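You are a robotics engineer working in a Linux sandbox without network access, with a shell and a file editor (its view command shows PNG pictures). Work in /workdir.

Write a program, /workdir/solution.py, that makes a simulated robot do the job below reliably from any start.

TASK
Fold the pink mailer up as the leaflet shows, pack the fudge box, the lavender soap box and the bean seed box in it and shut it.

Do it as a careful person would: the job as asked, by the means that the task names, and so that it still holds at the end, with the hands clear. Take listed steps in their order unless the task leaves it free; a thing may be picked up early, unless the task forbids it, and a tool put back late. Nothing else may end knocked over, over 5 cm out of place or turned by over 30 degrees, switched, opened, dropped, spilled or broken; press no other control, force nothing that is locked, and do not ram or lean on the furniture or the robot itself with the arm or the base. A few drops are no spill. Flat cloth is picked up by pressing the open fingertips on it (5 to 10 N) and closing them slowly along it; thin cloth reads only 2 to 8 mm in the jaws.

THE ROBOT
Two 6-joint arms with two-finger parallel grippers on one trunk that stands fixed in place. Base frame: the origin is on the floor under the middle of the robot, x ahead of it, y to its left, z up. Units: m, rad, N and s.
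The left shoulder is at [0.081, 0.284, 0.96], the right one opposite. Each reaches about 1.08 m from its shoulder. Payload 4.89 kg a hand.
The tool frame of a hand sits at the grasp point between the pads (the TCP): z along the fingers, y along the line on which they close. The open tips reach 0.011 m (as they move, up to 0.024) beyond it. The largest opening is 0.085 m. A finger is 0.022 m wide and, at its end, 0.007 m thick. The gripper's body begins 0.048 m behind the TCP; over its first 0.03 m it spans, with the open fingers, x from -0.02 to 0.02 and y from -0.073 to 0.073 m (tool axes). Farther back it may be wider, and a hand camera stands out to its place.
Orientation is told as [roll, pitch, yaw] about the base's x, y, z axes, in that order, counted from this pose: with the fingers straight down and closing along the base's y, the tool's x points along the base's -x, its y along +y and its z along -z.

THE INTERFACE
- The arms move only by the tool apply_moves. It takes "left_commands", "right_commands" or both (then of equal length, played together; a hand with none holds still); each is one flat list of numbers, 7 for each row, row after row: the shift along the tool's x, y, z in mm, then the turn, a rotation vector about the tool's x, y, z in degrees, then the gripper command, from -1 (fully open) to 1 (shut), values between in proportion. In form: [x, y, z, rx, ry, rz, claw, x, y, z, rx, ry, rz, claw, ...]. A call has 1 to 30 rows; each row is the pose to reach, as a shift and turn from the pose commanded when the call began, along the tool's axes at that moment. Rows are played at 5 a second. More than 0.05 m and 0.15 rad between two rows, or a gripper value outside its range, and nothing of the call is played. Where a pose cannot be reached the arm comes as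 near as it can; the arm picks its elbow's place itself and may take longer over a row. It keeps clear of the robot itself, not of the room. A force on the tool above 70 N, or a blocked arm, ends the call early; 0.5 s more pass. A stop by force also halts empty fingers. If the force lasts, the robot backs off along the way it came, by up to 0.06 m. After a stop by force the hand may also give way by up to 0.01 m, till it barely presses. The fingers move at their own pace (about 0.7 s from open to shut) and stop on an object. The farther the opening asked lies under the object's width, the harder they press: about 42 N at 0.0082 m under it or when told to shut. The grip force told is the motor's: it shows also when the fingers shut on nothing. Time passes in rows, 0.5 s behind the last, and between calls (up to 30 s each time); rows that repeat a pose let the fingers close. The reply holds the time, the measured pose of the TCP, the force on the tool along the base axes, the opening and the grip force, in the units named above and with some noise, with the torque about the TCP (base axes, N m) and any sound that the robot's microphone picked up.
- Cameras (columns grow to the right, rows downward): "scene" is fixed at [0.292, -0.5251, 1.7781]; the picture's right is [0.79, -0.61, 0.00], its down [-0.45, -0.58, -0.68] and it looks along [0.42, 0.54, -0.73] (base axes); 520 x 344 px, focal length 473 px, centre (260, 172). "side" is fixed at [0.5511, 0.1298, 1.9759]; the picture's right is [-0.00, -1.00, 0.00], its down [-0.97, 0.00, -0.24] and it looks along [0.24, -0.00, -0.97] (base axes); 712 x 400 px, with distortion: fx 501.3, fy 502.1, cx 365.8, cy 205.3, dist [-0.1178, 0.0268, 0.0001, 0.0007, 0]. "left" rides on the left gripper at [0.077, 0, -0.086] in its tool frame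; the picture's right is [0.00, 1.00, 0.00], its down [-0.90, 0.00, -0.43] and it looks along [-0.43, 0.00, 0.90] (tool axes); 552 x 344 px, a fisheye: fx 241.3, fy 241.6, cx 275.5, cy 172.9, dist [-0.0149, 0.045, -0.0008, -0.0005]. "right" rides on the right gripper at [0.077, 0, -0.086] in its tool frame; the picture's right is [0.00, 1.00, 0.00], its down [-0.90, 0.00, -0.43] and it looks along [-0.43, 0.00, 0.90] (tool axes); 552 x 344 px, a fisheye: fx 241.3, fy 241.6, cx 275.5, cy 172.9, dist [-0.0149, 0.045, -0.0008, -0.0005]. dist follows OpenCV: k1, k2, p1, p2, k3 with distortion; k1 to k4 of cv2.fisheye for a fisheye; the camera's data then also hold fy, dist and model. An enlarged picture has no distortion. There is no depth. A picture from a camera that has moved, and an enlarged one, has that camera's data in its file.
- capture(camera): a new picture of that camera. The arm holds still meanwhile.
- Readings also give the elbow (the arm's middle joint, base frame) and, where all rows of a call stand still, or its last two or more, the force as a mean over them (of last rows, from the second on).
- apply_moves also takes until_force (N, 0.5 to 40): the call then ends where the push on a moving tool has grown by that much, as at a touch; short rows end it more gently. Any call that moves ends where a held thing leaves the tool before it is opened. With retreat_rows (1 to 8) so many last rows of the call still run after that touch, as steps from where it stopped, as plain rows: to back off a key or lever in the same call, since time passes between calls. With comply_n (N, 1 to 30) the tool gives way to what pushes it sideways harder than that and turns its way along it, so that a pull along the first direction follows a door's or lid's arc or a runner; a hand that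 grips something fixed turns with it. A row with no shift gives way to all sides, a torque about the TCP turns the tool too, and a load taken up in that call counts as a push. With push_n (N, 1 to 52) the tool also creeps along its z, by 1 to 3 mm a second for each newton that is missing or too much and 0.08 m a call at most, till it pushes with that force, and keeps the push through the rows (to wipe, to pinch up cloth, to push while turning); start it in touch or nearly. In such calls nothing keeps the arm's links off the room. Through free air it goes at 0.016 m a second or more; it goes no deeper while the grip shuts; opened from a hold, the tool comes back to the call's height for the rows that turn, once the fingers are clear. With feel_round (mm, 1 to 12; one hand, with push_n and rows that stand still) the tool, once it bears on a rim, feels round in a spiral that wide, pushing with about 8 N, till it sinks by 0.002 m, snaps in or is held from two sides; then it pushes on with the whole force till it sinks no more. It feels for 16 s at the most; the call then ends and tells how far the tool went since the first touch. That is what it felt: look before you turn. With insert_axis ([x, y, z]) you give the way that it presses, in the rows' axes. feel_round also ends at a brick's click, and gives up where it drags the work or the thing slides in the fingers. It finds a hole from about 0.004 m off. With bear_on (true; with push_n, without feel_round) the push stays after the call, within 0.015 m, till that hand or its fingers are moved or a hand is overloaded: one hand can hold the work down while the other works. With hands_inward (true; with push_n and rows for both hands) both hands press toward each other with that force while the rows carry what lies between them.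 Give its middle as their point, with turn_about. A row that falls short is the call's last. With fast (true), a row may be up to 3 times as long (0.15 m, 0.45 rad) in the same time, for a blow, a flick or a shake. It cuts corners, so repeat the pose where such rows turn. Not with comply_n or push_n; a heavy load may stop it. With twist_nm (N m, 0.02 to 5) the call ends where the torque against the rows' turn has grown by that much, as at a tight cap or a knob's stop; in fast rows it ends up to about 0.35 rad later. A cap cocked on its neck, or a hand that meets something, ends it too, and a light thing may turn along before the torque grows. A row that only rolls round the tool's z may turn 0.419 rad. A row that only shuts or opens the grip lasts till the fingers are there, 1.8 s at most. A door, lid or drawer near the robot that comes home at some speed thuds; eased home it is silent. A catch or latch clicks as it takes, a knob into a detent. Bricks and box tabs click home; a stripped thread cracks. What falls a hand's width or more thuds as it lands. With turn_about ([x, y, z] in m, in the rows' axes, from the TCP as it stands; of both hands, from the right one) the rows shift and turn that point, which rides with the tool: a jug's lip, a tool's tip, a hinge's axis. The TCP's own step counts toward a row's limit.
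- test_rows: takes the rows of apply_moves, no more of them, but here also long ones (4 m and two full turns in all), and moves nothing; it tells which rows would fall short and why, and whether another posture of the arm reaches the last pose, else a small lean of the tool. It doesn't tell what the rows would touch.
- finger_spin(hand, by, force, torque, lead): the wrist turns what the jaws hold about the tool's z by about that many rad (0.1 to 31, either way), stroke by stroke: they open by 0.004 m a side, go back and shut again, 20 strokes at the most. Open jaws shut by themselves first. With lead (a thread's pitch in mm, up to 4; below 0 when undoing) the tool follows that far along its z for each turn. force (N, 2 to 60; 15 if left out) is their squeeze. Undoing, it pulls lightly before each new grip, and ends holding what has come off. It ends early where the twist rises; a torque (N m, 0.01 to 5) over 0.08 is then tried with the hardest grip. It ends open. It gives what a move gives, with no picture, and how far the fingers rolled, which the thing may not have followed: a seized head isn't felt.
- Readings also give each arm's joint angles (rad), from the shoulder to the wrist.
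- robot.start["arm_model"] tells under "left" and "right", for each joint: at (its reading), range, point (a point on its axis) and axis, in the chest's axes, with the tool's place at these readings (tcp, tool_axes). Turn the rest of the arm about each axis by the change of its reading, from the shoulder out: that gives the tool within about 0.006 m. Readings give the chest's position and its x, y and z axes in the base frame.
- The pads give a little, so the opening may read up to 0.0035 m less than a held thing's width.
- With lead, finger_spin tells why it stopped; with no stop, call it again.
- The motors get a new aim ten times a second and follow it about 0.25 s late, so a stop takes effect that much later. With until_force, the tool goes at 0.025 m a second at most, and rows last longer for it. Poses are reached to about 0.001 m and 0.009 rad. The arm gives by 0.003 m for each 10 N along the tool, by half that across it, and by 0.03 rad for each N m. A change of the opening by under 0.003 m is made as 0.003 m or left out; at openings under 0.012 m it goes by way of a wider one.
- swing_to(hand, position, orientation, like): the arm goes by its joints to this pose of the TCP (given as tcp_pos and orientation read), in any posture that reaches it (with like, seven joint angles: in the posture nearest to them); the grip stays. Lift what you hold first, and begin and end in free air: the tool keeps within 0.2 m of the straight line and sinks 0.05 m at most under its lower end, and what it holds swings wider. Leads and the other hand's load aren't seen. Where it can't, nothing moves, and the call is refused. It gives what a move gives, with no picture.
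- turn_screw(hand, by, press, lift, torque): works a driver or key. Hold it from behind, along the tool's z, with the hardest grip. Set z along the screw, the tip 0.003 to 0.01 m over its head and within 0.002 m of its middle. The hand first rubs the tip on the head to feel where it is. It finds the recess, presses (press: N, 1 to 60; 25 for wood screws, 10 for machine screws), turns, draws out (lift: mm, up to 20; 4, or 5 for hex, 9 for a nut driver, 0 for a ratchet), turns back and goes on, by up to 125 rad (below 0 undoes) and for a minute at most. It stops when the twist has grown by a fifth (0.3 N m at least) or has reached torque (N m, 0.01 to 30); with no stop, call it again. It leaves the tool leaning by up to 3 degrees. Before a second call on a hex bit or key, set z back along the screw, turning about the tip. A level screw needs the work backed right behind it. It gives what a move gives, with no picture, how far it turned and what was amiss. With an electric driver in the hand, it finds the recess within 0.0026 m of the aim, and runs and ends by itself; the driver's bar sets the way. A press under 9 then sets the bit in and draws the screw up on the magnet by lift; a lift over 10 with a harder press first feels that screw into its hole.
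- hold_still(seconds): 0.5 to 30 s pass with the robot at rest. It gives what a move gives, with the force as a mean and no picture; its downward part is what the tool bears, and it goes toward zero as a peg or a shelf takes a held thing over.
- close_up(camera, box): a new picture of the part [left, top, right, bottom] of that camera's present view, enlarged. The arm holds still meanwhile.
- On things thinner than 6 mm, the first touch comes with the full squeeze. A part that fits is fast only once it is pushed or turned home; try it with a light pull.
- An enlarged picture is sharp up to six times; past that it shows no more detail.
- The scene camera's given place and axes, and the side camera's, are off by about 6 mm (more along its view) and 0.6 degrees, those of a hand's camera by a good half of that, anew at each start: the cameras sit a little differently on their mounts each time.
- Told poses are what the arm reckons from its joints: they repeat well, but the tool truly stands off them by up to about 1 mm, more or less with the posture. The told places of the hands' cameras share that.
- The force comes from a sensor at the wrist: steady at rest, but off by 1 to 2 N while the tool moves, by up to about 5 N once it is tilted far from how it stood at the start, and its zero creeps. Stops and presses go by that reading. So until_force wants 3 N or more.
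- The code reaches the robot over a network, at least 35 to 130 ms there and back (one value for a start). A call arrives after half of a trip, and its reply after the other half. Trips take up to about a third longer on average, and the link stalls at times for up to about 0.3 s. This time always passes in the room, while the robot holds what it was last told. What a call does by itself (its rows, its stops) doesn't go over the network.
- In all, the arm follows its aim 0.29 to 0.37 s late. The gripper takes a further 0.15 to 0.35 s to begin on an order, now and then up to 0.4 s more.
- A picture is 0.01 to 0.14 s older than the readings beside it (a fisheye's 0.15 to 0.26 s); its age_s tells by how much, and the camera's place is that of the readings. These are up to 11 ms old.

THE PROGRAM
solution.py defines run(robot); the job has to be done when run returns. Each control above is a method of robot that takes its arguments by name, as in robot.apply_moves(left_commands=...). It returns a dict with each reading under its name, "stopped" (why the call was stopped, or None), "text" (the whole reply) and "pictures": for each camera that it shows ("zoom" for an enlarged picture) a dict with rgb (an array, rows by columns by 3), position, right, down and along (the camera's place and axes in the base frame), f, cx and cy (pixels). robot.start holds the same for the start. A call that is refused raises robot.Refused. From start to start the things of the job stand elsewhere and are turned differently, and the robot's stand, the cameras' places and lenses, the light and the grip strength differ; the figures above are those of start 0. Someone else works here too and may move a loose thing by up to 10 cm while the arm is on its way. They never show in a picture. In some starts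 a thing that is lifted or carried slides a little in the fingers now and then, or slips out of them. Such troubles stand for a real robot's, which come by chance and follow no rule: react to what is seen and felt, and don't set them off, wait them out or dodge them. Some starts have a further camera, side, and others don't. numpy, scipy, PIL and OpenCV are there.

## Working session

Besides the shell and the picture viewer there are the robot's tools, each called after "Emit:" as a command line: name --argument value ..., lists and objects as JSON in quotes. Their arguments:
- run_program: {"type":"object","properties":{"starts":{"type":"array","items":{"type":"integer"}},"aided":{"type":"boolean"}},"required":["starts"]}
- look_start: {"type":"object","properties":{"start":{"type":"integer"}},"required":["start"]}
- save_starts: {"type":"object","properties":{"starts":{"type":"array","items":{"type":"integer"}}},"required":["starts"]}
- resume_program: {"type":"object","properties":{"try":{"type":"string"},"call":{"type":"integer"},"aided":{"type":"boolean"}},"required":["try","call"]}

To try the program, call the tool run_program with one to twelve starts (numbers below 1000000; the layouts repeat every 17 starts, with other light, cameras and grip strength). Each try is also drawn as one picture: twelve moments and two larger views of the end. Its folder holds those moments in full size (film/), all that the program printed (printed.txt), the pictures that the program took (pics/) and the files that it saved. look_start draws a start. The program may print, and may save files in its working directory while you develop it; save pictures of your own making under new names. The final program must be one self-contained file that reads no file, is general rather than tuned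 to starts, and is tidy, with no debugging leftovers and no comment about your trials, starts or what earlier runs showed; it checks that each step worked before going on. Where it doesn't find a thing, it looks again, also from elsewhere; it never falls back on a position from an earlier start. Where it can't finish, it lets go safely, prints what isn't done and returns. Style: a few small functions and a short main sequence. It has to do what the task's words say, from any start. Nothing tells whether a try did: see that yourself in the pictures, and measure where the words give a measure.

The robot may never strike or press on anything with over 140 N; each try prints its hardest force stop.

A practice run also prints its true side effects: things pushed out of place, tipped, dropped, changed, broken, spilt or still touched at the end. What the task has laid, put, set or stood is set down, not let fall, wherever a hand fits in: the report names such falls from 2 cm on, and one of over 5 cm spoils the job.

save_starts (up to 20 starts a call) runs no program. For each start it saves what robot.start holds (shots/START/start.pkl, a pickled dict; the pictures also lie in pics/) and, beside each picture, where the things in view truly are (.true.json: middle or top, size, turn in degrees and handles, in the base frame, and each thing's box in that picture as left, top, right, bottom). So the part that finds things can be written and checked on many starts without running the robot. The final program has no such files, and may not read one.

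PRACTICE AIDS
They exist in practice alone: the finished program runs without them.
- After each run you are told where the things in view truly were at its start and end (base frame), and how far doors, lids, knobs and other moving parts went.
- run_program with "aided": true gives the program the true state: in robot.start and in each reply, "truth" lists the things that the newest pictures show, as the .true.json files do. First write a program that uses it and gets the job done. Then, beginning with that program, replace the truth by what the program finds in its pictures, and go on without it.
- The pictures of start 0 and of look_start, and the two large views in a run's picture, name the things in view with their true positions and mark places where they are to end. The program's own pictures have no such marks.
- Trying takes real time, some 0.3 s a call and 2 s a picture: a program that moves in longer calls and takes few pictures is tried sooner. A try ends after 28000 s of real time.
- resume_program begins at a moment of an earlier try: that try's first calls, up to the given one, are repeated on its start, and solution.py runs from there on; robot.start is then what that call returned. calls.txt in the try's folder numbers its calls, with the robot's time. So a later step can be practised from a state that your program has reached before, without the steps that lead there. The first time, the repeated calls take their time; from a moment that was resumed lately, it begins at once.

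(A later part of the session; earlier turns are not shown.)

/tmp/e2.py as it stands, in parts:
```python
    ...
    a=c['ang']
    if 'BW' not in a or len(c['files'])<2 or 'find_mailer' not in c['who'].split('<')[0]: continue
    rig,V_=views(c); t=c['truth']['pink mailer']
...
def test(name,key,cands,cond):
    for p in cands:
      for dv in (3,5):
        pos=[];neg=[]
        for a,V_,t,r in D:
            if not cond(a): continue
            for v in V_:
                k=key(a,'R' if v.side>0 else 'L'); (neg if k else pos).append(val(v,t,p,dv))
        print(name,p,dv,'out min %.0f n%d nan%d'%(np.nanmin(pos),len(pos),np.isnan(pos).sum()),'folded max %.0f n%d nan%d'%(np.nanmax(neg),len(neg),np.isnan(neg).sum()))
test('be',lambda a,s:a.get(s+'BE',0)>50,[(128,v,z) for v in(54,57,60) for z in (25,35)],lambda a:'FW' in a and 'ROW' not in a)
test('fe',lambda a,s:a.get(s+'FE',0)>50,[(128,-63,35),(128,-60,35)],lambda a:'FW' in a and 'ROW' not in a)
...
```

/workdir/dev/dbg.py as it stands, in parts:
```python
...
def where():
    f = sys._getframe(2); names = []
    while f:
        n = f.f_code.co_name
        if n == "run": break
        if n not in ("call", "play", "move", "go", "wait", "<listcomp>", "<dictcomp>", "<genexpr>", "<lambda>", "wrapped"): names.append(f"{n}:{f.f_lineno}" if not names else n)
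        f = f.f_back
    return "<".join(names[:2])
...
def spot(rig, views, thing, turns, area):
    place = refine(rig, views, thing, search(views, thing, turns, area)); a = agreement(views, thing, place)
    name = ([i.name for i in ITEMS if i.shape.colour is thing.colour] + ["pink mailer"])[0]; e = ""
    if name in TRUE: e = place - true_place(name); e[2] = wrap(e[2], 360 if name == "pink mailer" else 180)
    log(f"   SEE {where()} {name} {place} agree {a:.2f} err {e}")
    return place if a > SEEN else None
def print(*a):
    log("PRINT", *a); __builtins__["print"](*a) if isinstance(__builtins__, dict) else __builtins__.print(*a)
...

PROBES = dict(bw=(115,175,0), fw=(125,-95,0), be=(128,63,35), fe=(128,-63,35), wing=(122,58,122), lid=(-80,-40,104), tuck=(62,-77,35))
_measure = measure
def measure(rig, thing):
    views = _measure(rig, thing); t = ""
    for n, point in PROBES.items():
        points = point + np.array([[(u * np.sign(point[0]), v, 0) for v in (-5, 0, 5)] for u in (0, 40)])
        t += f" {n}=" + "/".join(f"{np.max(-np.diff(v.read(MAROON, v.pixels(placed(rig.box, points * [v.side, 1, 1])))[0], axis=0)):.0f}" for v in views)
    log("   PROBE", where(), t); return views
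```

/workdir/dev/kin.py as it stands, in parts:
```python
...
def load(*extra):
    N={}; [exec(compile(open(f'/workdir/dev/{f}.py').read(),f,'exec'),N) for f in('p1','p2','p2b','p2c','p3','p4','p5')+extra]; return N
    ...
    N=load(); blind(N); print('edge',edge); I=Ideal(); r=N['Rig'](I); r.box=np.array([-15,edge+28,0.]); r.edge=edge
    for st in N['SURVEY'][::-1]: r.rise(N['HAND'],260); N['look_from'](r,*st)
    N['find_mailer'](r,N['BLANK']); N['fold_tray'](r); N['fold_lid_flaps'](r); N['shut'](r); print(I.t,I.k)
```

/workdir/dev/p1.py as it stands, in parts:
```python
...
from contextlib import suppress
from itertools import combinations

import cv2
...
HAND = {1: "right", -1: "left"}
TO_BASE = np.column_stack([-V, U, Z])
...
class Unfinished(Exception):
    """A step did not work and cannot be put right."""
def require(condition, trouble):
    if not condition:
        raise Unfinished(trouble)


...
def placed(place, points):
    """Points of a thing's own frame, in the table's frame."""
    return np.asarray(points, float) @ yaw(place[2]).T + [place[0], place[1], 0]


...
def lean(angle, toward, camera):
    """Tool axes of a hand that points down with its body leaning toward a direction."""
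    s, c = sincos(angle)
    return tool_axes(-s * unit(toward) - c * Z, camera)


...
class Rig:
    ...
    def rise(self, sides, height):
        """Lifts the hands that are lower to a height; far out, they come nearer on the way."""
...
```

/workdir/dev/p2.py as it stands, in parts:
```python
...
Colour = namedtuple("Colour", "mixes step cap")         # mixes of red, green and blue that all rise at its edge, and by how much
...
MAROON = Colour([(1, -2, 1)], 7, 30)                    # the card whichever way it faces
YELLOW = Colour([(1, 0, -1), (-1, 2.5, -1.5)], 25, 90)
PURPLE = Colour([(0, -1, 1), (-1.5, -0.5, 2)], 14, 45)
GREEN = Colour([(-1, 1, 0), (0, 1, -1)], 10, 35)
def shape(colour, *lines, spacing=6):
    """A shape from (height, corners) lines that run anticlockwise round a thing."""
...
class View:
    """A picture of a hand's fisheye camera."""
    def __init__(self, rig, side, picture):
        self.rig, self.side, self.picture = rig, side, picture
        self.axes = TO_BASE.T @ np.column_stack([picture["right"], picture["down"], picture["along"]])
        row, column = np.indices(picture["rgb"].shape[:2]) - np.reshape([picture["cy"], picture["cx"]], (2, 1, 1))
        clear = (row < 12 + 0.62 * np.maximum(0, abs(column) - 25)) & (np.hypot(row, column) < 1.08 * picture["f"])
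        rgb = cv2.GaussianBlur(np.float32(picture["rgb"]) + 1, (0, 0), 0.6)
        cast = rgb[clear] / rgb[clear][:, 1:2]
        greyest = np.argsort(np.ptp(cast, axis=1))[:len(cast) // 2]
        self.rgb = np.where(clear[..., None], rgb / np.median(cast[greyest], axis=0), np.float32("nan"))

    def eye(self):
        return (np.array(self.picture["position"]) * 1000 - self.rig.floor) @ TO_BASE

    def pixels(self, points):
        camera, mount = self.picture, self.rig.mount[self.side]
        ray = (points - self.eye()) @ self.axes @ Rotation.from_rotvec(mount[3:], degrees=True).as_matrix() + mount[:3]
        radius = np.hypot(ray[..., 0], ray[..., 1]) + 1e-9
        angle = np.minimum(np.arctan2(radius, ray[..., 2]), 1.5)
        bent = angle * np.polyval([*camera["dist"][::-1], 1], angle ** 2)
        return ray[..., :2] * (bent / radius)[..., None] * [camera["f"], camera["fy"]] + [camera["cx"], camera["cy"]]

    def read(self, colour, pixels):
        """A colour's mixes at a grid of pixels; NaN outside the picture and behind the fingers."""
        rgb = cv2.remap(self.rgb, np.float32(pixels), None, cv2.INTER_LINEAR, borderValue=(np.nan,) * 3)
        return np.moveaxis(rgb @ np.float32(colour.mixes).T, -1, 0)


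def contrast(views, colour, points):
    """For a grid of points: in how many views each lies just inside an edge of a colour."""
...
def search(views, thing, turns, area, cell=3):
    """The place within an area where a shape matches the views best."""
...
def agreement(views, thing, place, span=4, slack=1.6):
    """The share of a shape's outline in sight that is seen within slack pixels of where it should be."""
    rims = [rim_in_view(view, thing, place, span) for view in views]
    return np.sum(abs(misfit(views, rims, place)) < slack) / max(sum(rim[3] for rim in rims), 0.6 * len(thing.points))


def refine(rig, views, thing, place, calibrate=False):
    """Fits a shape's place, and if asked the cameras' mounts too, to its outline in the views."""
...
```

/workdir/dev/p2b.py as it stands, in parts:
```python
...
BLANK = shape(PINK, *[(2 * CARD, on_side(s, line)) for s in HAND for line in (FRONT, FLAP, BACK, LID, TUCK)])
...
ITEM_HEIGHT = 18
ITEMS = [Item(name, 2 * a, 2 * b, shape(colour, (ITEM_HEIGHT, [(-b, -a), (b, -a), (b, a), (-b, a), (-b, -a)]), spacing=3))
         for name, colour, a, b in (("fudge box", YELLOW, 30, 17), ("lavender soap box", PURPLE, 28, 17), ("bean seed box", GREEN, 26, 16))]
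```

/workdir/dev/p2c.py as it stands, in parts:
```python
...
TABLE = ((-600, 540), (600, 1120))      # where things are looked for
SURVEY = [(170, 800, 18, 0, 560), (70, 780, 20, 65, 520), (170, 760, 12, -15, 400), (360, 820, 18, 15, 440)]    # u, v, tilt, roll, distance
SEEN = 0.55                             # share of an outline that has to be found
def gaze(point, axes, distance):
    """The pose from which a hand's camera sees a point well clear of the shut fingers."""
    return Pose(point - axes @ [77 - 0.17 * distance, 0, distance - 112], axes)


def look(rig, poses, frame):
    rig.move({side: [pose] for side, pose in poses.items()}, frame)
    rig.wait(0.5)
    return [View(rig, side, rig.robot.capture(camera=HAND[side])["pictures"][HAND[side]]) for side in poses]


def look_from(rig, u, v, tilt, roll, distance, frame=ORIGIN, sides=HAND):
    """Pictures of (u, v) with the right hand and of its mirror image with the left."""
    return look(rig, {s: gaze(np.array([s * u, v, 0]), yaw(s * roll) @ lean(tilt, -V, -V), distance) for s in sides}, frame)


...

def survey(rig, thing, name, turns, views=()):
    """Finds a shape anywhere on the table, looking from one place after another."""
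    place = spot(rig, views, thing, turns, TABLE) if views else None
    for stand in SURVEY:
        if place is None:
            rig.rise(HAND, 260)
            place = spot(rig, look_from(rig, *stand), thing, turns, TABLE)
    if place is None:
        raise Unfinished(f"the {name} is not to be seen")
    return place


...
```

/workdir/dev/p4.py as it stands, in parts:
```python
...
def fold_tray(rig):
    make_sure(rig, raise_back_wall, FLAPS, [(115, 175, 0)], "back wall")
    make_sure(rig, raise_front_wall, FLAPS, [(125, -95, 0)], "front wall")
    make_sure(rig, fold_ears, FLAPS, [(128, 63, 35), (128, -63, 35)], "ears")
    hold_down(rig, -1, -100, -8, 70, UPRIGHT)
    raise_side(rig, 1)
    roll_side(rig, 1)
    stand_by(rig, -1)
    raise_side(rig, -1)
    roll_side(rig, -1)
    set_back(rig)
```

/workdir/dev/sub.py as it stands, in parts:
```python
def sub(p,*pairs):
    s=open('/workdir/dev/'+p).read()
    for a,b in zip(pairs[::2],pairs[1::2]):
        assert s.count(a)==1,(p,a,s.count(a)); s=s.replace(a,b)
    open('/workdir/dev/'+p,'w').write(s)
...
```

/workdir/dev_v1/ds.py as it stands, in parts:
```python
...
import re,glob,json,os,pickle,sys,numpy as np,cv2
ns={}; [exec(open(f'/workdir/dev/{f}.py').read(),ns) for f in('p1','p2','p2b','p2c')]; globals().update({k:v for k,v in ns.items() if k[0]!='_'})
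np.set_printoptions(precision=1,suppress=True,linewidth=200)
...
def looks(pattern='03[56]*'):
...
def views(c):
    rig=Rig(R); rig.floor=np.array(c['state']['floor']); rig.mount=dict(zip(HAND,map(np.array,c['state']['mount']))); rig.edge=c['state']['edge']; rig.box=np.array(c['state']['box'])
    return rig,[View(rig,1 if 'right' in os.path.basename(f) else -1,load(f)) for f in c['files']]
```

View /workdir/my/m.png

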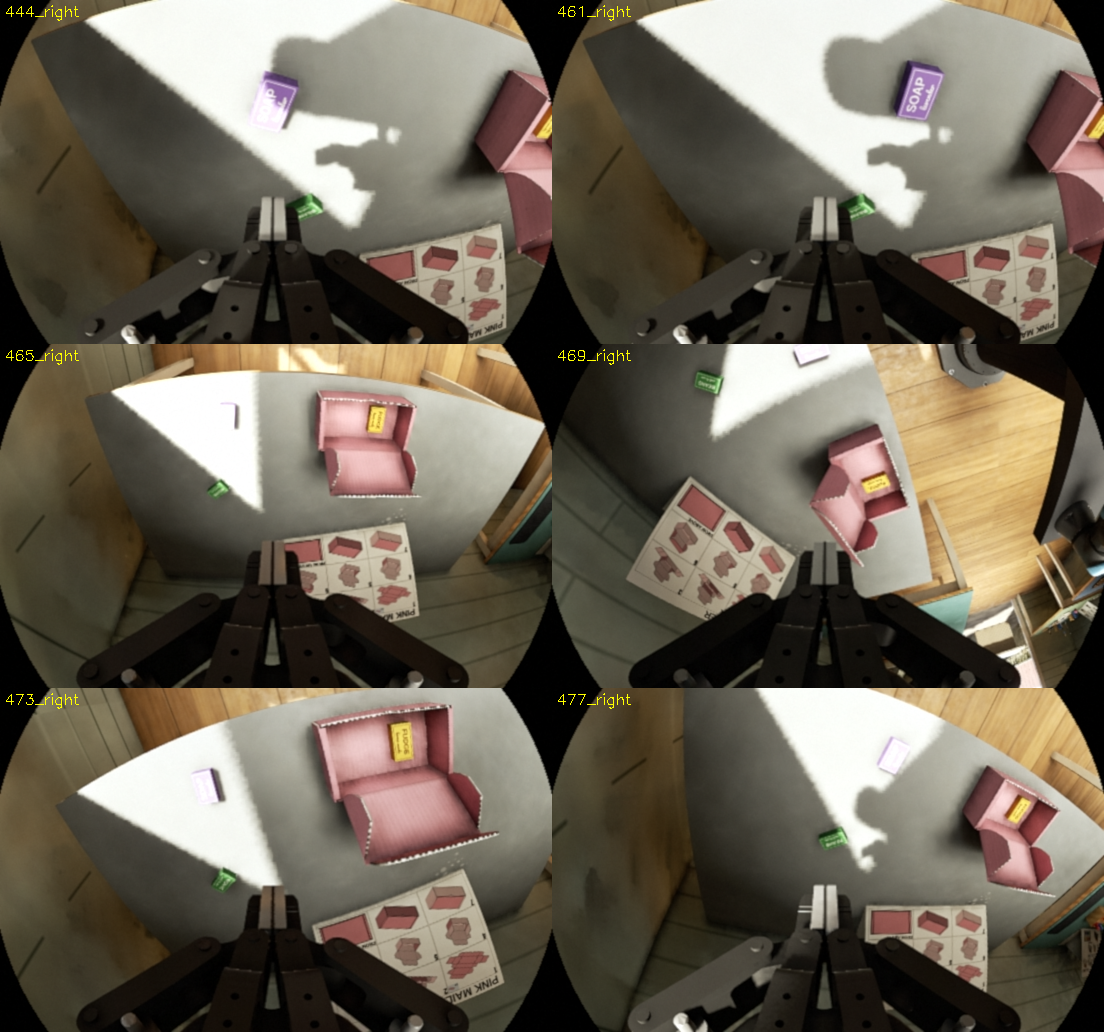

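```bash
cd /workdir; grep -hE "carry.*LEFT|carry.*heard" runs/03[567]*/log.txt | sed -E 's/\| box.*//' | cut -c1-150; grep -lE "carry.*LEFT" runs/03[567]*/log.txt; dev/lg 037_start35 "carry|draw|SEE" 150 | sed -E 's/\| box.*//' | tail -52
```

```text
#398 carry:520<pack t=826 | r [101.3 -20.4  80.4] F[ 0.3  0.2 -0.8] op23.7 STOP row 24 (right hand): LEFT 
#399 carry:520<pack t=828 | r [239.7 -17.9  81.9] F[-0.2  0.5  1.1] op23.5 STOP row 11 (right hand): LEFT 
#256 carry:520<pack t=546 | l [-252.7  122.5   81.5] F[-0.8  0.2  0.3] op23.9 STOP row 7 (left hand): LEFT 
runs/037_start35/log.txt
runs/037_start42/log.txt
runs/037_start48/log.txt
 SEE find_mailer:411<measure pink mailer [-14.5 660.3 0.9] agree 0.88 err [0.5 3.3 -0.1]
 SEE find_mailer:411<measure pink mailer [-13.5 661.8 1.3] agree 0.95 err [-0.5 3.8 -0.7]
 SEE find_item:432<make_room fudge box [-439.6 690.6 59.2] agree 1.00 err [0.4 0.6 0.2]
#367 carry:515<pack t=777 | l [-424.9 38.4 76.] F[0.2 -0.7 0.4] op45.5 
#368 carry:516<pack t=778 | l [-425.1 38.7 28.2] F[0.5 -0.2 0.7] op45.5 
#369 carry:517<pack t=780 | l [-425.3 39.1 5.8] F[0.4 0. 0.3] op45.5 
#370 carry:517<pack t=781 | l [-425.2 39.1 6.6] F[0.5 -0.5 0.4] op34.0 
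#371 carry:520<pack t=787 | l [-33.8 -2.7 82.8] F[0.8 -0.7 -1.4] op34.0 
#372 carry:522<pack t=790 | l [-33.8 -3. 9.8] F[0.7 -0.1 -0.3] op34.0 
#373 carry:523<pack t=792 | l [-33.8 -3.1 8.8] F[0. -0.1 0.1] op40.0 
#374 rise:198<carry t=793 | l [-34. -3.4 110.3] F[0.5 0. -0.4] op40.0 
 SEE find_mailer:411<measure pink mailer [-13.4 662.1 1.3] agree 0.95 err [-0.4 4.1 -0.7]
 SEE flat_in_tray:971<pack fudge box [-47.8 658.7 0.5] agree 1.00 err [-0.8 0.7 -0.5]
 SEE find_mailer:411<measure pink mailer [-13.4 662. 1.3] agree 0.93 err [-0.4 4. -0.7]
 SEE find_item:432<make_room lavender soap box [359.8 688.9 98.2] agree 1.00 err [-1.2 -1.1 0.2]
#394 carry:515<pack t=816 | r [373.4 18.4 74.5] F[1.2 0.5 -0.7] op44.8 
#395 carry:516<pack t=817 | r [373.8 18.6 26.3] F[0.4 0.7 -0.6] op44.8 
#396 carry:517<pack t=819 | r [374. 18.7 5.2] F[0.3 0.1 -0.9] op44.8 
#397 carry:517<pack t=821 | r [374. 18.8 5.7] F[0.6 0.2 -0.7] op34.0 
#398 carry:520<pack t=826 | r [101.3 -20.4 80.4] F[0.3 0.2 -0.8] op23.7 STOP row 24 (right hand): LEFT 
#399 carry:523<pack t=827 | r [101.2 -20.9 80.4] F[0.7 0.6 -0.7] op39.6 
#400 rise:198<carry t=828 | r [101.2 -20.5 110.6] F[0.6 -0.1 -0.9] op39.6 
 SEE find_mailer:411<measure pink mailer [-13.4 662.3 1.3] agree 0.89 err [-0.4 4.3 -0.7]
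#407 draw:980<pack t=836 | r [153.3 -16.8 70.7] F[0.4 0.6 -0.7] 
#408 draw:981<pack t=839 | r [153.6 -16.3 18.5] F[0.7 0.6 0.7] STOP row 12 (right hand): the force on the tool changed by as much as was asked; the co
#409 draw:983<pack t=843 | r [222.9 0.3 18.3] F[-2.4 -0.4 5.1] 
#411 stand_by:656<draw t=845 | r [229.5 -29.7 169.6] F[0.7 0.5 -1.2] 
 SEE find_mailer:411<measure pink mailer [-13.4 662.1 1.3] agree 0.95 err [-0.4 4.1 -0.7]
 SEE find_item:432<make_room lavender soap box [213.7 664.2 0.8] agree 1.00 err [-1.3 -0.8 -0.2]
#422 carry:515<pack t=856 | r [226.3 -3. 76.1] F[0.7 -0.2 -0.8] op44.8 
#423 carry:516<pack t=857 | r [227. -3.4 27.7] F[0.2 0.2 -0.3] op44.8 
#424 carry:517<pack t=858 | r [227.1 -3.5 5.7] F[0.6 0.4 -0.6] op44.8 
#425 carry:517<pack t=860 | r [227. -3.4 6.7] F[0.4 0.2 -1.3] op34.0 
#426 carry:520<pack t=864 | r [33.4 -3.1 82.7] F[0.6 -0.1 -1.1] op34.0 
#427 carry:522<pack t=868 | r [33.5 -3. 9.4] F[1. 0.5 -1.] op34.0 
#428 carry:523<pack t=869 | r [33.3 -2.9 9.1] F[0.9 0.4 -0.9] op40.0 
#429 rise:198<carry t=870 | r [33.7 -3.4 110.1] F[0.9 0.3 -1.3] op40.0 
 SEE find_mailer:411<measure pink mailer [-13.4 662.2 1.4] agree 0.95 err [-0.4 4.2 -0.6]
 SEE flat_in_tray:971<pack lavender soap box [19.5 661.1 1.3] agree 1.00 err [-0.5 0.1 0.3]
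 SEE find_mailer:411<measure pink mailer [-13.4 662.2 1.3] agree 0.93 err [-0.4 4.2 -0.7]
 SEE find_item:432<make_room bean seed box [324.1 853.4 165.5] agree 1.00 err [-0.9 -0.6 -0.5]
#454 carry:515<pack t=906 | r [342.2 183. 76.7] F[0.3 0.4 -1.] op42.9 
#455 carry:516<pack t=907 | r [342. 183.3 28.5] F[0.7 0.5 -0.8] op42.9 
#456 carry:517<pack t=908 | r [342.1 183.2 6.1] F[0.5 0.3 -0.6] op42.9 
#457 carry:517<pack t=910 | r [341.9 183.4 6.8] F[0.6 0.2 -1.4] op31.8 
#458 carry:520<pack t=916 | r [-0.5 -3.7 82.4] F[0.6 0.4 -0.8] op31.8 
#459 carry:522<pack t=919 | r [-0.3 -2.6 9.8] F[0.6 0.3 -1.3] op31.8 
#460 carry:523<pack t=921 | r [-0.2 -2.9 8.7] F[0.6 0.3 -1.] op38.1 
#461 rise:198<carry t=922 | r [-0. -3.6 110.] F[1. 0.4 -1.6] op38.1 
 SEE find_mailer:411<measure pink mailer [-13.4 662.5 1.3] agree 0.94 err [-0.4 4.5 -0.7]
 SEE flat_in_tray:971<pack bean seed box [-14.3 661.6 0.5] agree 1.00 err [-0.3 0.6 -0.5]
 SEE find_mailer:411<measure pink mailer [-11.3 666.1 3.7] agree 1.00 err [-0.3 3.1 -0.3]
```

```bash
cd /workdir; for s in 34 38 39 44 45 48 50; do echo == $s; grep -E " pic " runs/037_start$s/log.txt | sed -E 's/^(#[0-9]+).*"pink mailer": (\[[^]]*\]).*/\1 \2/' | awk '{k=$2$3$4; if(k!=p) printf "%s %s  ", $1, k; p=k}'; echo; done; dev/lg 037_start38 "." 175 | sed -E 's/(\| box\[[^]]*\]).*/\1/' | awk '/STATE|fold_lid_flaps|hold_rim|fold_tuck|free_rim|lower_lid|close_lid|bring_lid/' | head -60
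```

```text
== 34
#4 [-148.0,796.0,13.0]  #66 [-14.0,730.0,2.0]  #78 [-14.0,649.0,0.0]  #98 [-14.0,648.0,1.0]  #113 [-14.0,649.0,1.0]  #159 [-13.0,651.0,1.0]  #202 [-16.0,705.0,0.0]  #247 [-15.0,706.0,1.0]  #265 [-16.0,706.0,1.0]  #352 [-15.0,708.0,1.0]  
== 38
#3 [-84.0,726.0,-37.0]  #46 [-15.0,678.0,-2.0]  #58 [-16.0,599.0,0.0]  #78 [-16.0,598.0,1.0]  #93 [-16.0,599.0,1.0]  #139 [-16.0,600.0,1.0]  #184 [-17.0,655.0,1.0]  #212 [-17.0,656.0,1.0]  #229 [-16.0,658.0,2.0]  #334 [-13.0,662.0,4.0]  
== 39
#4 [70.0,744.0,10.0]  #76 [-15.0,673.0,1.0]  #88 [-14.0,598.0,0.0]  #108 [-14.0,597.0,0.0]  #169 [-14.0,599.0,1.0]  #213 [-15.0,651.0,1.0]  #241 [-15.0,652.0,1.0]  #259 [-13.0,654.0,1.0]  #364 [-12.0,656.0,2.0]  
== 44
#4 [-28.0,731.0,3.0]  #47 [-15.0,682.0,2.0]  #59 [-13.0,599.0,0.0]  #79 [-13.0,598.0,1.0]  #140 [-13.0,600.0,1.0]  #184 [-13.0,654.0,0.0]  #212 [-13.0,655.0,0.0]  #229 [-12.0,656.0,1.0]  #274 [-12.0,657.0,1.0]  #334 [-9.0,661.0,3.0]  
== 45
#4 [-22.0,739.0,-18.0]  #47 [-15.0,681.0,-2.0]  #59 [-16.0,599.0,0.0]  #79 [-16.0,598.0,0.0]  #94 [-16.0,599.0,0.0]  #140 [-16.0,600.0,0.0]  #184 [-16.0,650.0,1.0]  #212 [-16.0,651.0,1.0]  #229 [-14.0,653.0,2.0]  #349 [-11.0,657.0,4.0]  
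== 48
#4 [151.0,746.0,4.0]  #62 [-15.0,724.0,2.0]  #74 [-15.0,648.0,0.0]  #94 [-15.0,647.0,0.0]  #109 [-15.0,648.0,0.0]  #155 [-15.0,650.0,0.0]  #200 [-15.0,701.0,0.0]  #228 [-16.0,703.0,0.0]  #245 [-14.0,704.0,1.0]  #367 [-12.0,708.0,2.0]  
== 50
#3 [-81.0,733.0,26.0]  #76 [-15.0,682.0,2.0]  #88 [-14.0,598.0,0.0]  #108 [-14.0,597.0,0.0]  #123 [-14.0,598.0,0.0]  #169 [-14.0,599.0,0.0]  #212 [-14.0,651.0,0.0]  #240 [-14.0,652.0,0.0]  #257 [-13.0,653.0,0.0]  #362 [-11.0,656.0,2.0]  
 PROBE fold_lid_flaps:905 bw=-0/5 fw=4/2 be=68/56 fe=-0/1 wing=71/59 lid=3/3 tuck=3/5
 PROBE make_sure:675<fold_lid_flaps bw=1/2 fw=4/nan be=-1/1 fe=0/1 wing=-0/6 lid=0/2 tuck=5/1
#215 hold_rim:878<fold_tuck t=484 | l [-100.3 -8.1 75.2] F[0.1 -0.1 -0.7] op55.6 | box[1. -4. 0.3]
#216 hold_rim:879<fold_tuck t=486 | l [-98.3 -7.6 64.] F[-3.3 -4.6 21.2] op55.6 | box[1. -4. 0.3]
#217 fold_tuck:894<fold_lid_flaps t=492 | l [-98.3 -7.3 64.] F[-3.3 -4. 20.8] op55.6 | r [25.1 58.6 196.] F[-0.8 0. 0.1] op30.0 | box[1. -4. 0.3]
#218 fold_tuck:895<fold_lid_flaps t=494 | l [-98.2 -7.2 63.9] F[-3. -3.6 20.9] op55.2 | r [25.3 57.9 195.5] F[-0.6 -0.8 -0.1] op3.2 | box[1. -4. 0.3]
#219 fold_tuck:896<fold_lid_flaps t=499 | l [-98.5 -6.2 63.6] F[-2.9 -1.3 19.6] op55.2 | r [24.4 116.2 145.8] F[-2. -1.9 5.8] op3.2 | box[2. -2. 1.3]
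#220 fold_tuck:897<fold_lid_flaps t=504 | l [-98.5 -6.2 63.6] F[-2.8 -1.3 19.5] op55.2 | r [25. 116.9 144.5] F[-1.8 -2. 4.8] op3.2 | box[2. -2. 1.3]
#221 fold_tuck:899<fold_lid_flaps t=508 | l [-98.8 -6.1 63.4] F[-3.7 -1.3 19.3] op55.2 | r [25. 86.1 179.8] F[0.3 -1.8 -0.4] op3.2 | box[2. -2. 0.3]
#222 fold_tuck:900<fold_lid_flaps t=510 | l [-98.6 -6.1 63.4] F[-3.6 -0.9 18.8] op55.2 | r [24.5 49.2 231.9] F[-0.6 0.3 -1.] op40.0 | box[2. -2. 1.3]
#223 free_rim:883<fold_tuck t=511 | l [-118.9 -7.8 88.9] F[0.2 0.1 -0.6] op53.6 STOP row 4 (left hand): LEFT | box[2. -2. 1.3]
#224 free_rim:883<fold_tuck t=513 | l [-169.6 -8.3 130.] F[0.2 -0.2 -1.1] op53.6 | r [25.8 47.1 231.7] F[-0.6 0.2 0.4] op40.0 | box[2. -2. 1.3]
#225 stand_by:656<free_rim t=517 | l [-230. -30.3 169.9] F[0.3 0. -0.4] | r [230.2 -31. 169.7] F[-0.4 -0.1 -0.1] | box[2. -2. 1.3]
#313 hold_rim:878<lower_lid t=660 | l [-100.3 -8.7 74.9] F[0.3 -0.5 -0.8] op55.6 | box[0.7 -4.3 0.8]
#314 hold_rim:879<lower_lid t=662 | l [-99.6 -6.7 63.] F[-1.3 -0.7 13.4] op66.8 | box[0.7 -4.3 -0.2]
#315 bring_lid_forward:917<lower_lid t=665 | l [-99.8 -7. 63.2] F[-6.1 -3.8 19.] op55.2 | r [15.5 137. 112.3] F[-0.6 0.3 -1.1] | box[0.7 -4.3 -0.2]
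#316 fold:682<bring_lid_forward t=670 | l [-99.7 -7. 63.3] F[-4.4 -1.6 18.4] op55.2 | r [15.5 -26.5 102.5] F[-0.9 2.1 0.3] | box[1.7 -4.3 -0.2]
#317 fold:683<bring_lid_forward t=672 | l [-99.6 -7. 63.4] F[-4.2 -1.6 18.4] op55.2 | box[1.7 -4.3 -0.2]
#318 fold:684<bring_lid_forward t=675 | l [-99.5 -7. 63.4] F[-4.8 -1.5 18.1] op55.2 | r [15.6 39.2 190.4] F[-0.5 -0.2 -1.4] | box[1.7 -4.3 -0.2]
#319 close_lid:935<lower_lid t=678 | l [-99.4 -6.9 63.3] F[-4.4 -1.6 18.5] op55.2 | r [15.8 -10.3 129.7] F[-1.3 0.2 1.6] op71.6 | box[1.7 -4.3 -0.2]
#320 close_lid:936<lower_lid t=681 | l [-98.9 -6.1 62.5] F[-3.8 0.1 17.2] op54.8 | r [16. -13.1 101.1] F[1.6 -4.7 3.5] op45.1 | box[2.7 -1.3 1.8]
#321 close_lid:937<lower_lid t=683 | l [-98.9 -5.9 62.4] F[-3.5 0.5 16.6] op54.8 | r [15.9 -19.6 84.2] F[0.7 -3.3 2.5] op45.1 | box[2.7 -0.3 2.8]
#322 close_lid:938<lower_lid t=686 | l [-98.9 -5.8 62.3] F[-3.7 1.1 16.4] op54.8 | r [15.7 -41.6 71.1] F[0.5 2.5 4.6] op78.8 | box[2.7 -0.3 2.8]
#323 close_lid:939<lower_lid t=688 | l [-98.9 -5.8 62.3] F[-3.5 0.8 16.3] op54.8 | r [15.5 -42.7 67.] F[-0.4 1.4 4.2] op78.8 | box[2.7 -0.3 2.8]
#324 close_lid:940<lower_lid t=692 | l [-98.9 -5.8 62.3] F[-3. 0.4 17.] op55.2 | r [15.4 -34.6 74.8] F[-1.1 0.4 0.1] | box[2.7 -0.3 2.8]
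#325 close_lid:941<lower_lid t=693 | l [-98.8 -5.8 62.2] F[-3.2 0.5 16.3] op54.8 | r [15.3 -34.7 62.6] F[-0.7 1.1 2.] | box[3.7 -0.3 2.8]
#326 close_lid:942<lower_lid t=700 | l [-98.7 -5.9 62.2] F[-2.9 0.7 16.5] op54.8 | box[3.7 -0.3 2.8]
#327 rise:198<close_lid t=701 | l [-98.7 -5.9 62.2] F[-3. 0.4 16.5] op54.8 | r [15.7 -35.5 149.8] F[-0.4 0.1 -0.3] | box[3.7 -0.3 2.8]
#328 free_rim:883<lower_lid t=703 | l [-111.5 -8.5 83.] F[0.2 -0.2 -1.2] op53.6 STOP row 3 (left hand): LEFT | box[3.7 -0.3 2.8]
#329 free_rim:883<lower_lid t=704 | l [-170. -8.8 130.] F[0.3 -0.2 -1.4] op53.6 | r [14.8 -33.7 150.4] F[-0.7 0. -0.3] | box[3.7 -0.3 2.8]
#330 stand_by:656<free_rim t=708 | l [-230.2 -30.5 170.1] F[-0.1 -0.2 -0.6] | r [229.5 -30.6 169.8] F[-1.1 0.5 -0.4] | box[3.7 -0.3 2.8]
```

```bash
cd /workdir; cat > /tmp/c1.py <<'E'
import sys; sys.path.insert(0,'/workdir/dev')
from ds import *
def px(v,pts): 
    p=v.pixels(pts); return cv2.remap(np.float32(v.picture['rgb']),np.float32(p[None]),None,cv2.INTER_LINEAR)[0], cv2.remap(v.rgb,np.float32(p[None]),None,cv2.INTER_LINEAR,borderValue=(np.nan,)*3)[0]
seen=set()
for c in looks('03[567]*'):
    if 'lavender soap box' not in c['truth']: continue
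    t=c['truth']['lavender soap box']; rig,V_=views(c)
    for v,f in zip(V_,c['files']):
        if np.linalg.norm(v.eye()[:2]-t[:2])>400: continue
        it=ITEMS[1].shape
        raw,wb=px(v,placed(t,it.points-3*it.normals)); rawo,wbo=px(v,placed(t,it.points+14*it.normals))
        if np.isnan(wb).any() or np.isnan(wbo).any(): continue
        m=np.median(raw,0); key=(c['run'],int(m[1]>190))
        if key in seen: continue
        seen.add(key)
        print(c['run'][1:].replace('_start',' '),os.path.basename(f),'box',m.round(),'table',np.median(rawo,0).round(),'| wb box',np.median(wb,0).round(),'table',np.median(wbo,0).round())
E
python3 /tmp/c1.py
```

```text
35 10 003_right box [217. 191. 225.] table [183. 181. 165.] | wb box [212. 192. 249.] table [180. 182. 185.]
35 10 012_right box [207. 182. 215.] table [174. 171. 156.] | wb box [200. 180. 234.] table [171. 172. 174.]
35 15 004_right box [66. 57. 96.] table [47. 51. 55.] | wb box [71. 56. 93.] table [51. 52. 54.]
35 15 426_left box [254. 197. 202.] table [254. 192. 200.] | wb box [254. 198. 211.] table [253. 192. 207.]
35 17 004_right box [142. 112. 142.] table [92. 85. 74.] | wb box [129. 108. 157.] table [87. 86. 86.]
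35 8 004_right box [213. 212. 225.] table [207. 213. 210.] | wb box [218. 215. 230.] table [212. 215. 216.]
36 18 003_right box [181. 155. 196.] table [137. 138. 127.] | wb box [182. 154. 215.] table [138. 139. 140.]
36 19 009_right box [110.  87. 120.] table [73. 71. 62.] | wb box [108.  88. 133.] table [72. 71. 72.]
36 20 009_right box [154. 122. 161.] table [102.  96.  91.] | wb box [142. 118. 170.] table [99. 97. 98.]
36 21 004_right box [121.  98. 134.] table [77. 75. 73.] | wb box [119.  98. 142.] table [78. 76. 80.]
36 22 009_right box [179. 152. 200.] table [128. 127. 125.] | wb box [174. 149. 201.] table [129. 129. 129.]
36 23 003_right box [145. 122. 164.] table [87. 87. 85.] | wb box [140. 117. 165.] table [88. 88. 89.]
36 24 004_right box [155. 130. 158.] table [129. 125. 116.] | wb box [149. 131. 170.] table [126. 126. 126.]
36 24 394_left box [247. 195. 195.] table [247. 194. 194.] | wb box [235. 196. 211.] table [234. 194. 209.]
36 26 004_right box [111.  93. 125.] table [79. 79. 78.] | wb box [112.  93. 132.] table [81. 80. 83.]
36 28 004_right box [140. 110. 140.] table [90. 85. 73.] | wb box [133. 108. 159.] table [86. 86. 85.]
36 29 008_right box [160. 127. 175.] table [115. 115. 106.] | wb box [157. 129. 184.] table [116. 116. 116.]
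37 34 004_right box [139. 116. 161.] table [95. 96. 91.] | wb box [143. 117. 164.] table [97. 97. 96.]
37 35 003_right box [178. 158. 207.] table [151. 156. 158.] | wb box [186. 159. 210.] table [157. 157. 158.]
37 35 110_right box [224. 206. 245.] table [195. 200. 201.] | wb box [224. 202. 240.] table [203. 201. 203.]
37 36 010_right box [168. 143. 185.] table [122. 122. 113.] | wb box [168. 141. 204.] table [124. 123. 125.]
37 38 003_right box [127. 104. 150.] table [91. 93. 86.] | wb box [128. 105. 159.] table [94. 94. 92.]
37 39 009_right box [206. 177. 219.] table [146. 147. 139.] | wb box [200. 171. 225.] table [148. 148. 146.]
37 39 413_right box [231. 196. 201.] table [229. 192. 198.] | wb box [234. 197. 210.] table [232. 194. 206.]
37 42 003_right box [255. 253. 255.] table [249. 250. 245.] | wb box [250. 253. 279.] table [245. 252. 269.]
37 42 461_right box [187. 159. 201.] table [150. 149. 135.] | wb box [184. 157. 211.] table [151. 150. 146.]
37 43 003_right box [105.  89. 110.] table [82. 80. 77.] | wb box [101.  87. 116.] table [82. 81. 84.]
37 44 004_right box [175. 139. 174.] table [122. 114. 100.] | wb box [161. 136. 198.] table [115. 115. 117.]
37 45 004_right box [108.  95. 131.] table [76. 80. 77.] | wb box [114.  94. 136.] table [81. 81. 82.]
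37 47 004_right box [159. 122. 153.] table [112. 101.  87.] | wb box [140. 118. 177.] table [102. 102. 103.]
37 48 005_right box [136. 113. 151.] table [96. 97. 90.] | wb box [136. 112. 162.] table [97. 98. 97.]
37 48 416_right box [239. 192. 197.] table [235. 188. 192.] | wb box [239. 193. 209.] table [236. 188. 204.]
37 50 003_right box [182. 158. 182.] table [144. 139. 121.] | wb box [175. 155. 207.] table [139. 140. 139.]
37 50 348_right box [238. 211. 233.] table [231. 182. 171.] | wb box [230. 206. 261.] table [225. 183. 196.]
```

```bash
cd /workdir; cat > /tmp/c2.py <<'E'
import sys; sys.path.insert(0,'/workdir/dev')
from ds import *
import ds
ns=ds.ns
def mkinit(knee,span):
    def init(self, rig, side, picture):
        self.rig, self.side, self.picture = rig, side, picture
        self.axes = TO_BASE.T @ np.column_stack([picture["right"], picture["down"], picture["along"]])
        row, column = np.indices(picture["rgb"].shape[:2]) - np.reshape([picture["cy"], picture["cx"]], (2, 1, 1))
        clear = (row < 12 + 0.62 * np.maximum(0, abs(column) - 25)) & (np.hypot(row, column) < 1.08 * picture["f"])
        rgb = cv2.GaussianBlur(np.float32(picture["rgb"]) + 1, (0, 0), 0.6)
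        cast = rgb[clear] / rgb[clear][:, 1:2]
        greyest = np.argsort(np.ptp(cast, axis=1))[:len(cast) // 2]
        b=rgb / np.median(cast[greyest], axis=0)
        if knee: b=rgb+(b-rgb)*np.clip((knee-rgb)/span,0,1)
        self.rgb = np.where(clear[..., None], b, np.float32("nan"))
    return init
def top(views,colour,area,h):
    us, vs = [np.arange(low, high, 3) for low, high in zip(*area)]
    seen = contrast(views, colour, np.dstack(np.broadcast_arrays(us[None], vs[:, None], h)))
    _, top, _, (column, row) = cv2.minMaxLoc(cv2.GaussianBlur(seen, (0, 0), 4, borderType=cv2.BORDER_CONSTANT)); return top,np.array([us[column], vs[row]])
C=[c for c in looks('037*') if 'ROW' in c['ang'] and c['ang'].get('L',0)<50 and len(c['files'])==2 and 'find_mailer' in c['who'].split('<')[0]]
cols={'old':PURPLE,'a':Colour([(0,-1.06,1),(-1.5,-0.6,2)],14,45),'b':Colour([(0,-1,1),(-1.5,-0.5,2),(1,-2,1)],14,45),'c':Colour([(0,-1,1),(-1.5,-0.5,2)],20,45)}
for knee,span in((0,0),(255,70),(255,110)):
    View.__init__=mkinit(knee,span); R_={}
    for c in C:
        rig,V_=views(c); t=c['truth']['pink mailer']
        tp=c['truth']['lavender soap box']; near=np.all(abs(tp-t)[:2]<(200,70))
        if not near and np.all(abs(tp-t)[:2]<(240,110)): continue
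        for n,col in cols.items():
            v,m=top(V_,col,(t[:2]-(200,70),t[:2]+(200,70)),18); R_.setdefault(n,{}).setdefault((near,c['run'][-2:]),[]).append(v)
    for n in cols: print(knee,span,n,'IN min %.2f'%min(min(v) for k,v in R_[n].items() if k[0]),'OUT',' '.join(f'{k[1]}:{max(v):.2f}' for k,v in R_[n].items() if not k[0] and max(v)>.04))
E
python3 /tmp/c2.py
```

```text
0 0 old IN min 1.62 OUT 42:0.78 43:0.76 44:0.06 48:0.11 50:0.91
0 0 a IN min 1.50 OUT 
0 0 b IN min 1.62 OUT 42:0.78 43:0.69 44:0.05 48:0.10 50:0.91
0 0 c IN min 1.51 OUT 42:0.62 43:0.48 50:0.56
255 70 old IN min 1.39 OUT 42:0.13 43:0.08 44:0.05 48:0.10 50:0.13
255 70 a IN min 0.82 OUT 
255 70 b IN min 1.39 OUT 42:0.13 43:0.07 44:0.05 48:0.09 50:0.09
255 70 c IN min 1.25 OUT 
255 110 old IN min 1.21 OUT 48:0.06
255 110 a IN min 0.59 OUT 
255 110 b IN min 1.21 OUT 
255 110 c IN min 1.03 OUT 
```

```bash
cd /workdir; cat > /tmp/c3.py <<'E'
import sys; sys.path.insert(0,'/workdir/dev')
exec(open('/tmp/c2.py').read().split("C=[c for")[0])
knee,span,k=eval(sys.argv[1]); View.__init__=mkinit(knee,span)
col=Colour([(0,-k,1),(-1.5,0.5-k,2)],14,45)
sh=ITEMS[1].shape._replace(colour=col); name='lavender soap box'
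out={}
for c in looks('03[567]*'):
    if name not in c['truth']: continue
    t=c['truth'][name]; who=c['who']
    if not ('look_from' in who or 'look:' in who or 'survey' in who or 'find_item' in who or 'flat_in' in who): continue
    if 'find_mailer' in who: continue
    rig,V_=views(c)
    if len(V_)==2: area=TABLE; kind='S'
    else:
        if not any('lavender' in s for s in c['see']): continue
        area=(t[:2]-130,t[:2]+130); kind='C'
    p=refine(rig,V_,sh,search(V_,sh,range(0,180,10),area)); a=agreement(V_,sh,p); e=np.linalg.norm((p-t)[:2])
    out.setdefault(c['run'][1:].replace('_start',':'),[]).append((kind,a,e))
for r,v in out.items():
    if any(a<0.8 or e>4 for _,a,e in v): print(r,' '.join(f'{k}{a:.2f}'+(f'/{e:.0f}' if e>4 else '') for k,a,e in v))
E
python3 /tmp/c3.py '0,0,1' > /tmp/o1 & python3 /tmp/c3.py '255,60,1' > /tmp/o2; wait;  python3 /tmp/c3.py '255,60,1.02' > /tmp/o3 & python3 /tmp/c3.py '255,35,1.03' > /tmp/o4; wait; tail -n 30 /tmp/o[1-4]
```

```text
==> /tmp/o1 <==
35:8 S0.97 S0.26/488 S0.21/172 S0.22/172 S0.28/488 S0.21/505 S0.97
36:18 S1.00 S1.00/5 S1.00 C0.98 C1.00
36:19 S0.90 S0.34/414 S0.94 C1.00 C1.00
36:21 S1.00 S0.17/260 S1.00 S1.00 S0.17/260 C1.00 S0.80
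36:23 S1.00 S1.00 S1.00 C0.95 C1.00 C0.78 C0.76
36:24 S1.00 S0.00/41 S1.00 C1.00 S1.00 C1.00
36:26 S0.92 S0.57/17 S1.00
37:38 S1.00 S0.55/275 S0.99 C1.00 C1.00
37:42 S0.01/137 S0.29/400 S0.31/116 S0.31/114 S0.23/390 S0.00/146 S0.62 C0.79 C0.97 S0.31/83 S0.31/418 S0.31/81 S0.16/86
37:43 S1.00/4 S0.53/12 S1.00
37:47 S0.88 S0.95/5 S0.99 C1.00 C1.00
37:48 S1.00 S0.78 S1.00 C1.00 C1.00 C1.00 C1.00

==> /tmp/o2 <==
35:8 S0.98 S0.72/25 S0.75 S0.74 S0.66/25 S1.00 S0.70
36:18 S1.00 S1.00/5 S1.00 C0.98 C1.00
36:21 S1.00 S0.25/371 S1.00 S1.00 S0.27/410 C1.00 S0.78
36:23 S1.00 S1.00 S1.00 C0.95 C1.00 C0.78 C0.76
36:24 S1.00 S0.00/41 S1.00 C1.00 S1.00 C1.00
36:26 S0.92 S0.57/17 S1.00
37:38 S1.00 S0.40/274 S0.99 C1.00 C1.00
37:42 S0.53/5 S0.22/532 S0.57/5 S0.18/17 S0.31/578 S0.22/7 S0.67 C0.78 C1.00 S0.42/5 S0.36/186 S0.33/34 S0.13/600
37:43 S1.00/4 S0.53/12 S1.00
37:47 S0.88 S0.95/5 S0.99 C1.00 C1.00
37:48 S1.00 S0.78 S1.00 C1.00 C1.00 C1.00 C1.00

==> /tmp/o3 <==
35:8 S0.98 S0.69/25 S0.77 S0.76 S0.69/25 S1.00 S0.70
36:18 S1.00 S0.99/4 S1.00 C0.98 C1.00
36:21 S1.00 S0.24/371 S1.00 S1.00 S0.06/32 C1.00 S0.80
36:23 S1.00 S1.00 S1.00 C0.95 C1.00 C0.79 C0.78
36:24 S1.00 S0.00/41 S1.00 C1.00 S1.00 C1.00
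36:26 S0.95 S0.57/17 S1.00
37:38 S1.00 S0.04/44 S1.00 C1.00 C1.00
37:42 S0.53/5 S0.60/13 S0.56/5 S0.21/23 S0.00/25 S0.22/7 S0.67 C0.79 C1.00 S0.44/5 S0.77 S0.35/34 S0.58
37:43 S1.00/4 S0.53/12 S1.00/4
37:47 S0.91 S1.00/5 S0.99 C1.00/4 C1.00
37:48 S1.00 S0.78 S1.00 C1.00 C1.00 C1.00 C1.00

==> /tmp/o4 <==
35:8 S0.98 S0.69/25 S0.70 S0.58/5 S0.69/25 S1.00 S0.72
36:18 S1.00 S1.00/4 S1.00 C0.98 C1.00
36:21 S1.00 S0.24/371 S1.00 S1.00 S0.16/265 C1.00 S0.82
36:23 S1.00 S1.00 S1.00 C1.00 C1.00 C0.84 C0.78
36:24 S1.00 S0.00/41 S1.00 C1.00 S1.00 C1.00
36:26 S0.96 S0.57/17 S1.00
37:38 S1.00 S0.45/275 S1.00 C1.00 C1.00
37:42 S0.53/6 S0.55/13 S0.36/10 S0.46/34 S0.13/26 S0.47/5 S0.30/18 C0.67 C1.00 S0.22/10 S0.80 S0.33/34 S0.57
37:43 S1.00/4 S0.53/12 S1.00/4
37:47 S0.91 S1.00/5 S0.99 C1.00/4 C1.00
37:48 S1.00 S0.78 S1.00 C1.00 C1.00 C1.00 C1.00
```

```bash
cd /workdir; rm -rf dev_v2; cp -r dev dev_v2; cd dev; cat sub.py; python3 - <<'E'
from sub import *
sub('p1.py','from itertools import combinations\n','from itertools import chain\n')
sub('p2.py','PURPLE = Colour([(0, -1, 1), (-1.5, -0.5, 2)], 14, 45)','PURPLE = Colour([(0, -1.02, 1), (-1.5, -0.52, 2)], 14, 45)')
sub('p2.py','''        self.rgb = np.where(clear[..., None], rgb / np.median(cast[greyest], axis=0), np.float32("nan"))
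''','''        rgb += (rgb / np.median(cast[greyest], axis=0) - rgb) * np.clip((255 - rgb) / 60, 0, 1)    # white stays white
        self.rgb = np.where(clear[..., None], rgb, np.float32("nan"))
''')
s=open('p2c.py').read()
a=s.index('SURVEY = '); b=s.index('SEEN =')
s=s[:a]+'''STANDS = [(170, 800, 18, 0, 560), (70, 780, 20, 65, 520), (170, 760, 12, -15, 400), (360, 820, 18, 15, 440),
          *[(u, v, 22, 0, 260) for u in (280, 440) for v in (700, 880)]]    # u, v, tilt, roll, distance
HALF_TURN = np.arange(-90, 90, 10)
'''+s[b:]
a=s.index('def survey(')
s=s[:a]+'''def sightings(rig, thing, turns):
    """Looks over the table from one stand after another and yields each place where a shape is seen."""
    for stand in STANDS:
        rig.rise(HAND, 260)
        if (place := spot(rig, look_from(rig, *stand), thing, turns, TABLE)) is not None:
            yield place


def find_everything(rig):
    """Finds the blank and the small boxes, and sets the cameras' mounts right by the blank's outline."""
    def find(thing, name, turns):
        place = spot(rig, views[-2:], thing, turns, TABLE)
        place = next(sightings(rig, thing, turns), None) if place is None else place
        require(place is not None, f"the {name} is not to be seen")
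        return place

    rig.rise(HAND, 260)
    views = [view for stand in STANDS[2::-1] for view in look_from(rig, *stand)]
    rig.box = refine(rig, views, BLANK, find(BLANK, "mailer", range(0, 360, 4)), calibrate=True)
    rig.items = {item.name: find(item.shape, item.name, HALF_TURN) for item in ITEMS}


def find_mailer(rig, thing):
    """Measures the mailer's place from both sides, where it was last known to be or wherever it is now."""
    for place in chain([rig.box], sightings(rig, thing, rig.box[2] + np.arange(-88, 89, 4))):
        rig.rise(HAND, 200)
        views = look_from(rig, *((140, 10, 12) if thing is BLANK else (105, 55, 0)), 30, 380, (*place[:2], 0))
        found = spot(rig, views, thing, place[2] + np.arange(-8, 9, 2), (place[:2] - 20, place[:2] + 20))
        if found is not None:
            rig.box = found
            return views
    raise Unfinished("the mailer is not to be seen")


def sticks_out(rig, view, point):
    """Whether card is seen at a point of the mailer (u counts toward the camera's side) and not a little further out."""
    points = point + np.array([[(u * np.sign(point[0]), v, 0) for v in (-3, 0, 3)] for u in (0, 40)])
    near, far = view.read(MAROON, view.pixels(placed(rig.box, points * [view.side, 1, 1])))[0]
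    return np.max(near - far) > 24


def find_item(rig, item):
    """Takes a close look at a small box where it was last seen, or wherever it is now; gives the hand that looked."""
    for place in chain([rig.items[item.name]], sightings(rig, item.shape, HALF_TURN)):
        side = 1 if place[0] > rig.box[0] else -1
        for _ in range(2):
            rig.rise([side], 110)
            views = look(rig, {side: gaze(ITEM_HEIGHT * Z, lean(22, -V, -V), 230)}, (*place[:2], 0))
            found = spot(rig, views, item.shape, HALF_TURN, (place[:2] - 130, place[:2] + 130))
            if found is None:
                break
            if np.linalg.norm(found[:2] - place[:2]) < 45:
                rig.items[item.name] = found
                return side
            place = found
    raise Unfinished(f"the {item.name} is not to be seen")
'''
open('p2c.py','w').write(s)
sub('p4.py','[(128, 63, 35), (128, -63, 35)]','[(128, 60, 27), (128, -63, 35)]')
sub('p4.py','[(125, -95, 0)]','[(115, -85, 0)]')
sub('dbg.py','be=(128,63,35)','be=(128,60,27)','fw=(125,-95,0)','fw=(115,-85,0)','for v in (-5, 0, 5)','for v in (-3, 0, 3)')
E
grep -n "combinations\|SURVEY\|survey" p*.py kin.py dbg.py; cat > /tmp/e4.py <<'E'
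exec(open('/tmp/e2.py').read().split("test('be'")[0].replace("looks('037*')","looks('03[67]*')").replace("if 'BW' not in a or","if abs(np.linalg.norm(np.array(load(c['files'][0])['along'])[:2]))>0.5 or 'BW' not in a or").replace("for dv in (3,5)","for dv in (3,)"))
test('be',lambda a,s:a.get(s+'BE',0)>50,[(128,60,27),(128,60,25),(128,59,30)],lambda a:'FW' in a and 'ROW' not in a)
test('fe',lambda a,s:a.get(s+'FE',0)>50,[(128,-63,35)],lambda a:'FW' in a and 'ROW' not in a)
test('fw',lambda a,s:a.get('FW',0)>50,[(115,-85,0)],lambda a:'ROW' not in a and a.get('RFE',0)<50)
test('wing',lambda a,s:a.get(s+'LW',0)>50,[(122,58,122)],lambda a:'ROW' in a and 'TF' not in a)
test('lid',lambda a,s:a.get('L',0)>50,[(-80,-40,104)],lambda a:a.get('L',0)>50 or 'TF' in a)
test('tuck',lambda a,s:a.get('L',0)>50,[(62,-77,35)],lambda a:a.get('L',0)>50 or 'TF' in a)
E
python3 /tmp/e4.py 2>&1 | grep -v Warn
```

```text
def sub(p,*pairs):
    s=open('/workdir/dev/'+p).read()
    for a,b in zip(pairs[::2],pairs[1::2]):
        assert s.count(a)==1,(p,a,s.count(a)); s=s.replace(a,b)
    open('/workdir/dev/'+p,'w').write(s)
def between(p,a,b,new):
    s=open('/workdir/dev/'+p).read(); i=s.index(a); j=s.index(b,i) if b else len(s)
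    open('/workdir/dev/'+p,'w').write(s[:i]+new+s[j:])
kin.py:57:    for st in N['SURVEY'][::-1]: r.rise(N['HAND'],260); N['look_from'](r,*st)
be (128, 60, 27) 3 out min 52 n24 nan0 folded max 9 n40 nan0
be (128, 60, 25) 3 out min 52 n24 nan0 folded max 7 n40 nan0
be (128, 59, 30) 3 out min 53 n24 nan0 folded max 7 n40 nan0
fe (128, -63, 35) 3 out min 51 n24 nan0 folded max 12 n40 nan0
fw (115, -85, 0) 3 out min 36 n24 nan0 folded max 17 n24 nan0
wing (122, 58, 122) 3 out min 48 n20 nan0 folded max 7 n20 nan0
lid (-80, -40, 104) 3 out min -1 n144 nan0 folded max 9 n16 nan0
tuck (62, -77, 35) 3 out min -5 n144 nan0 folded max 8 n16 nan0
```

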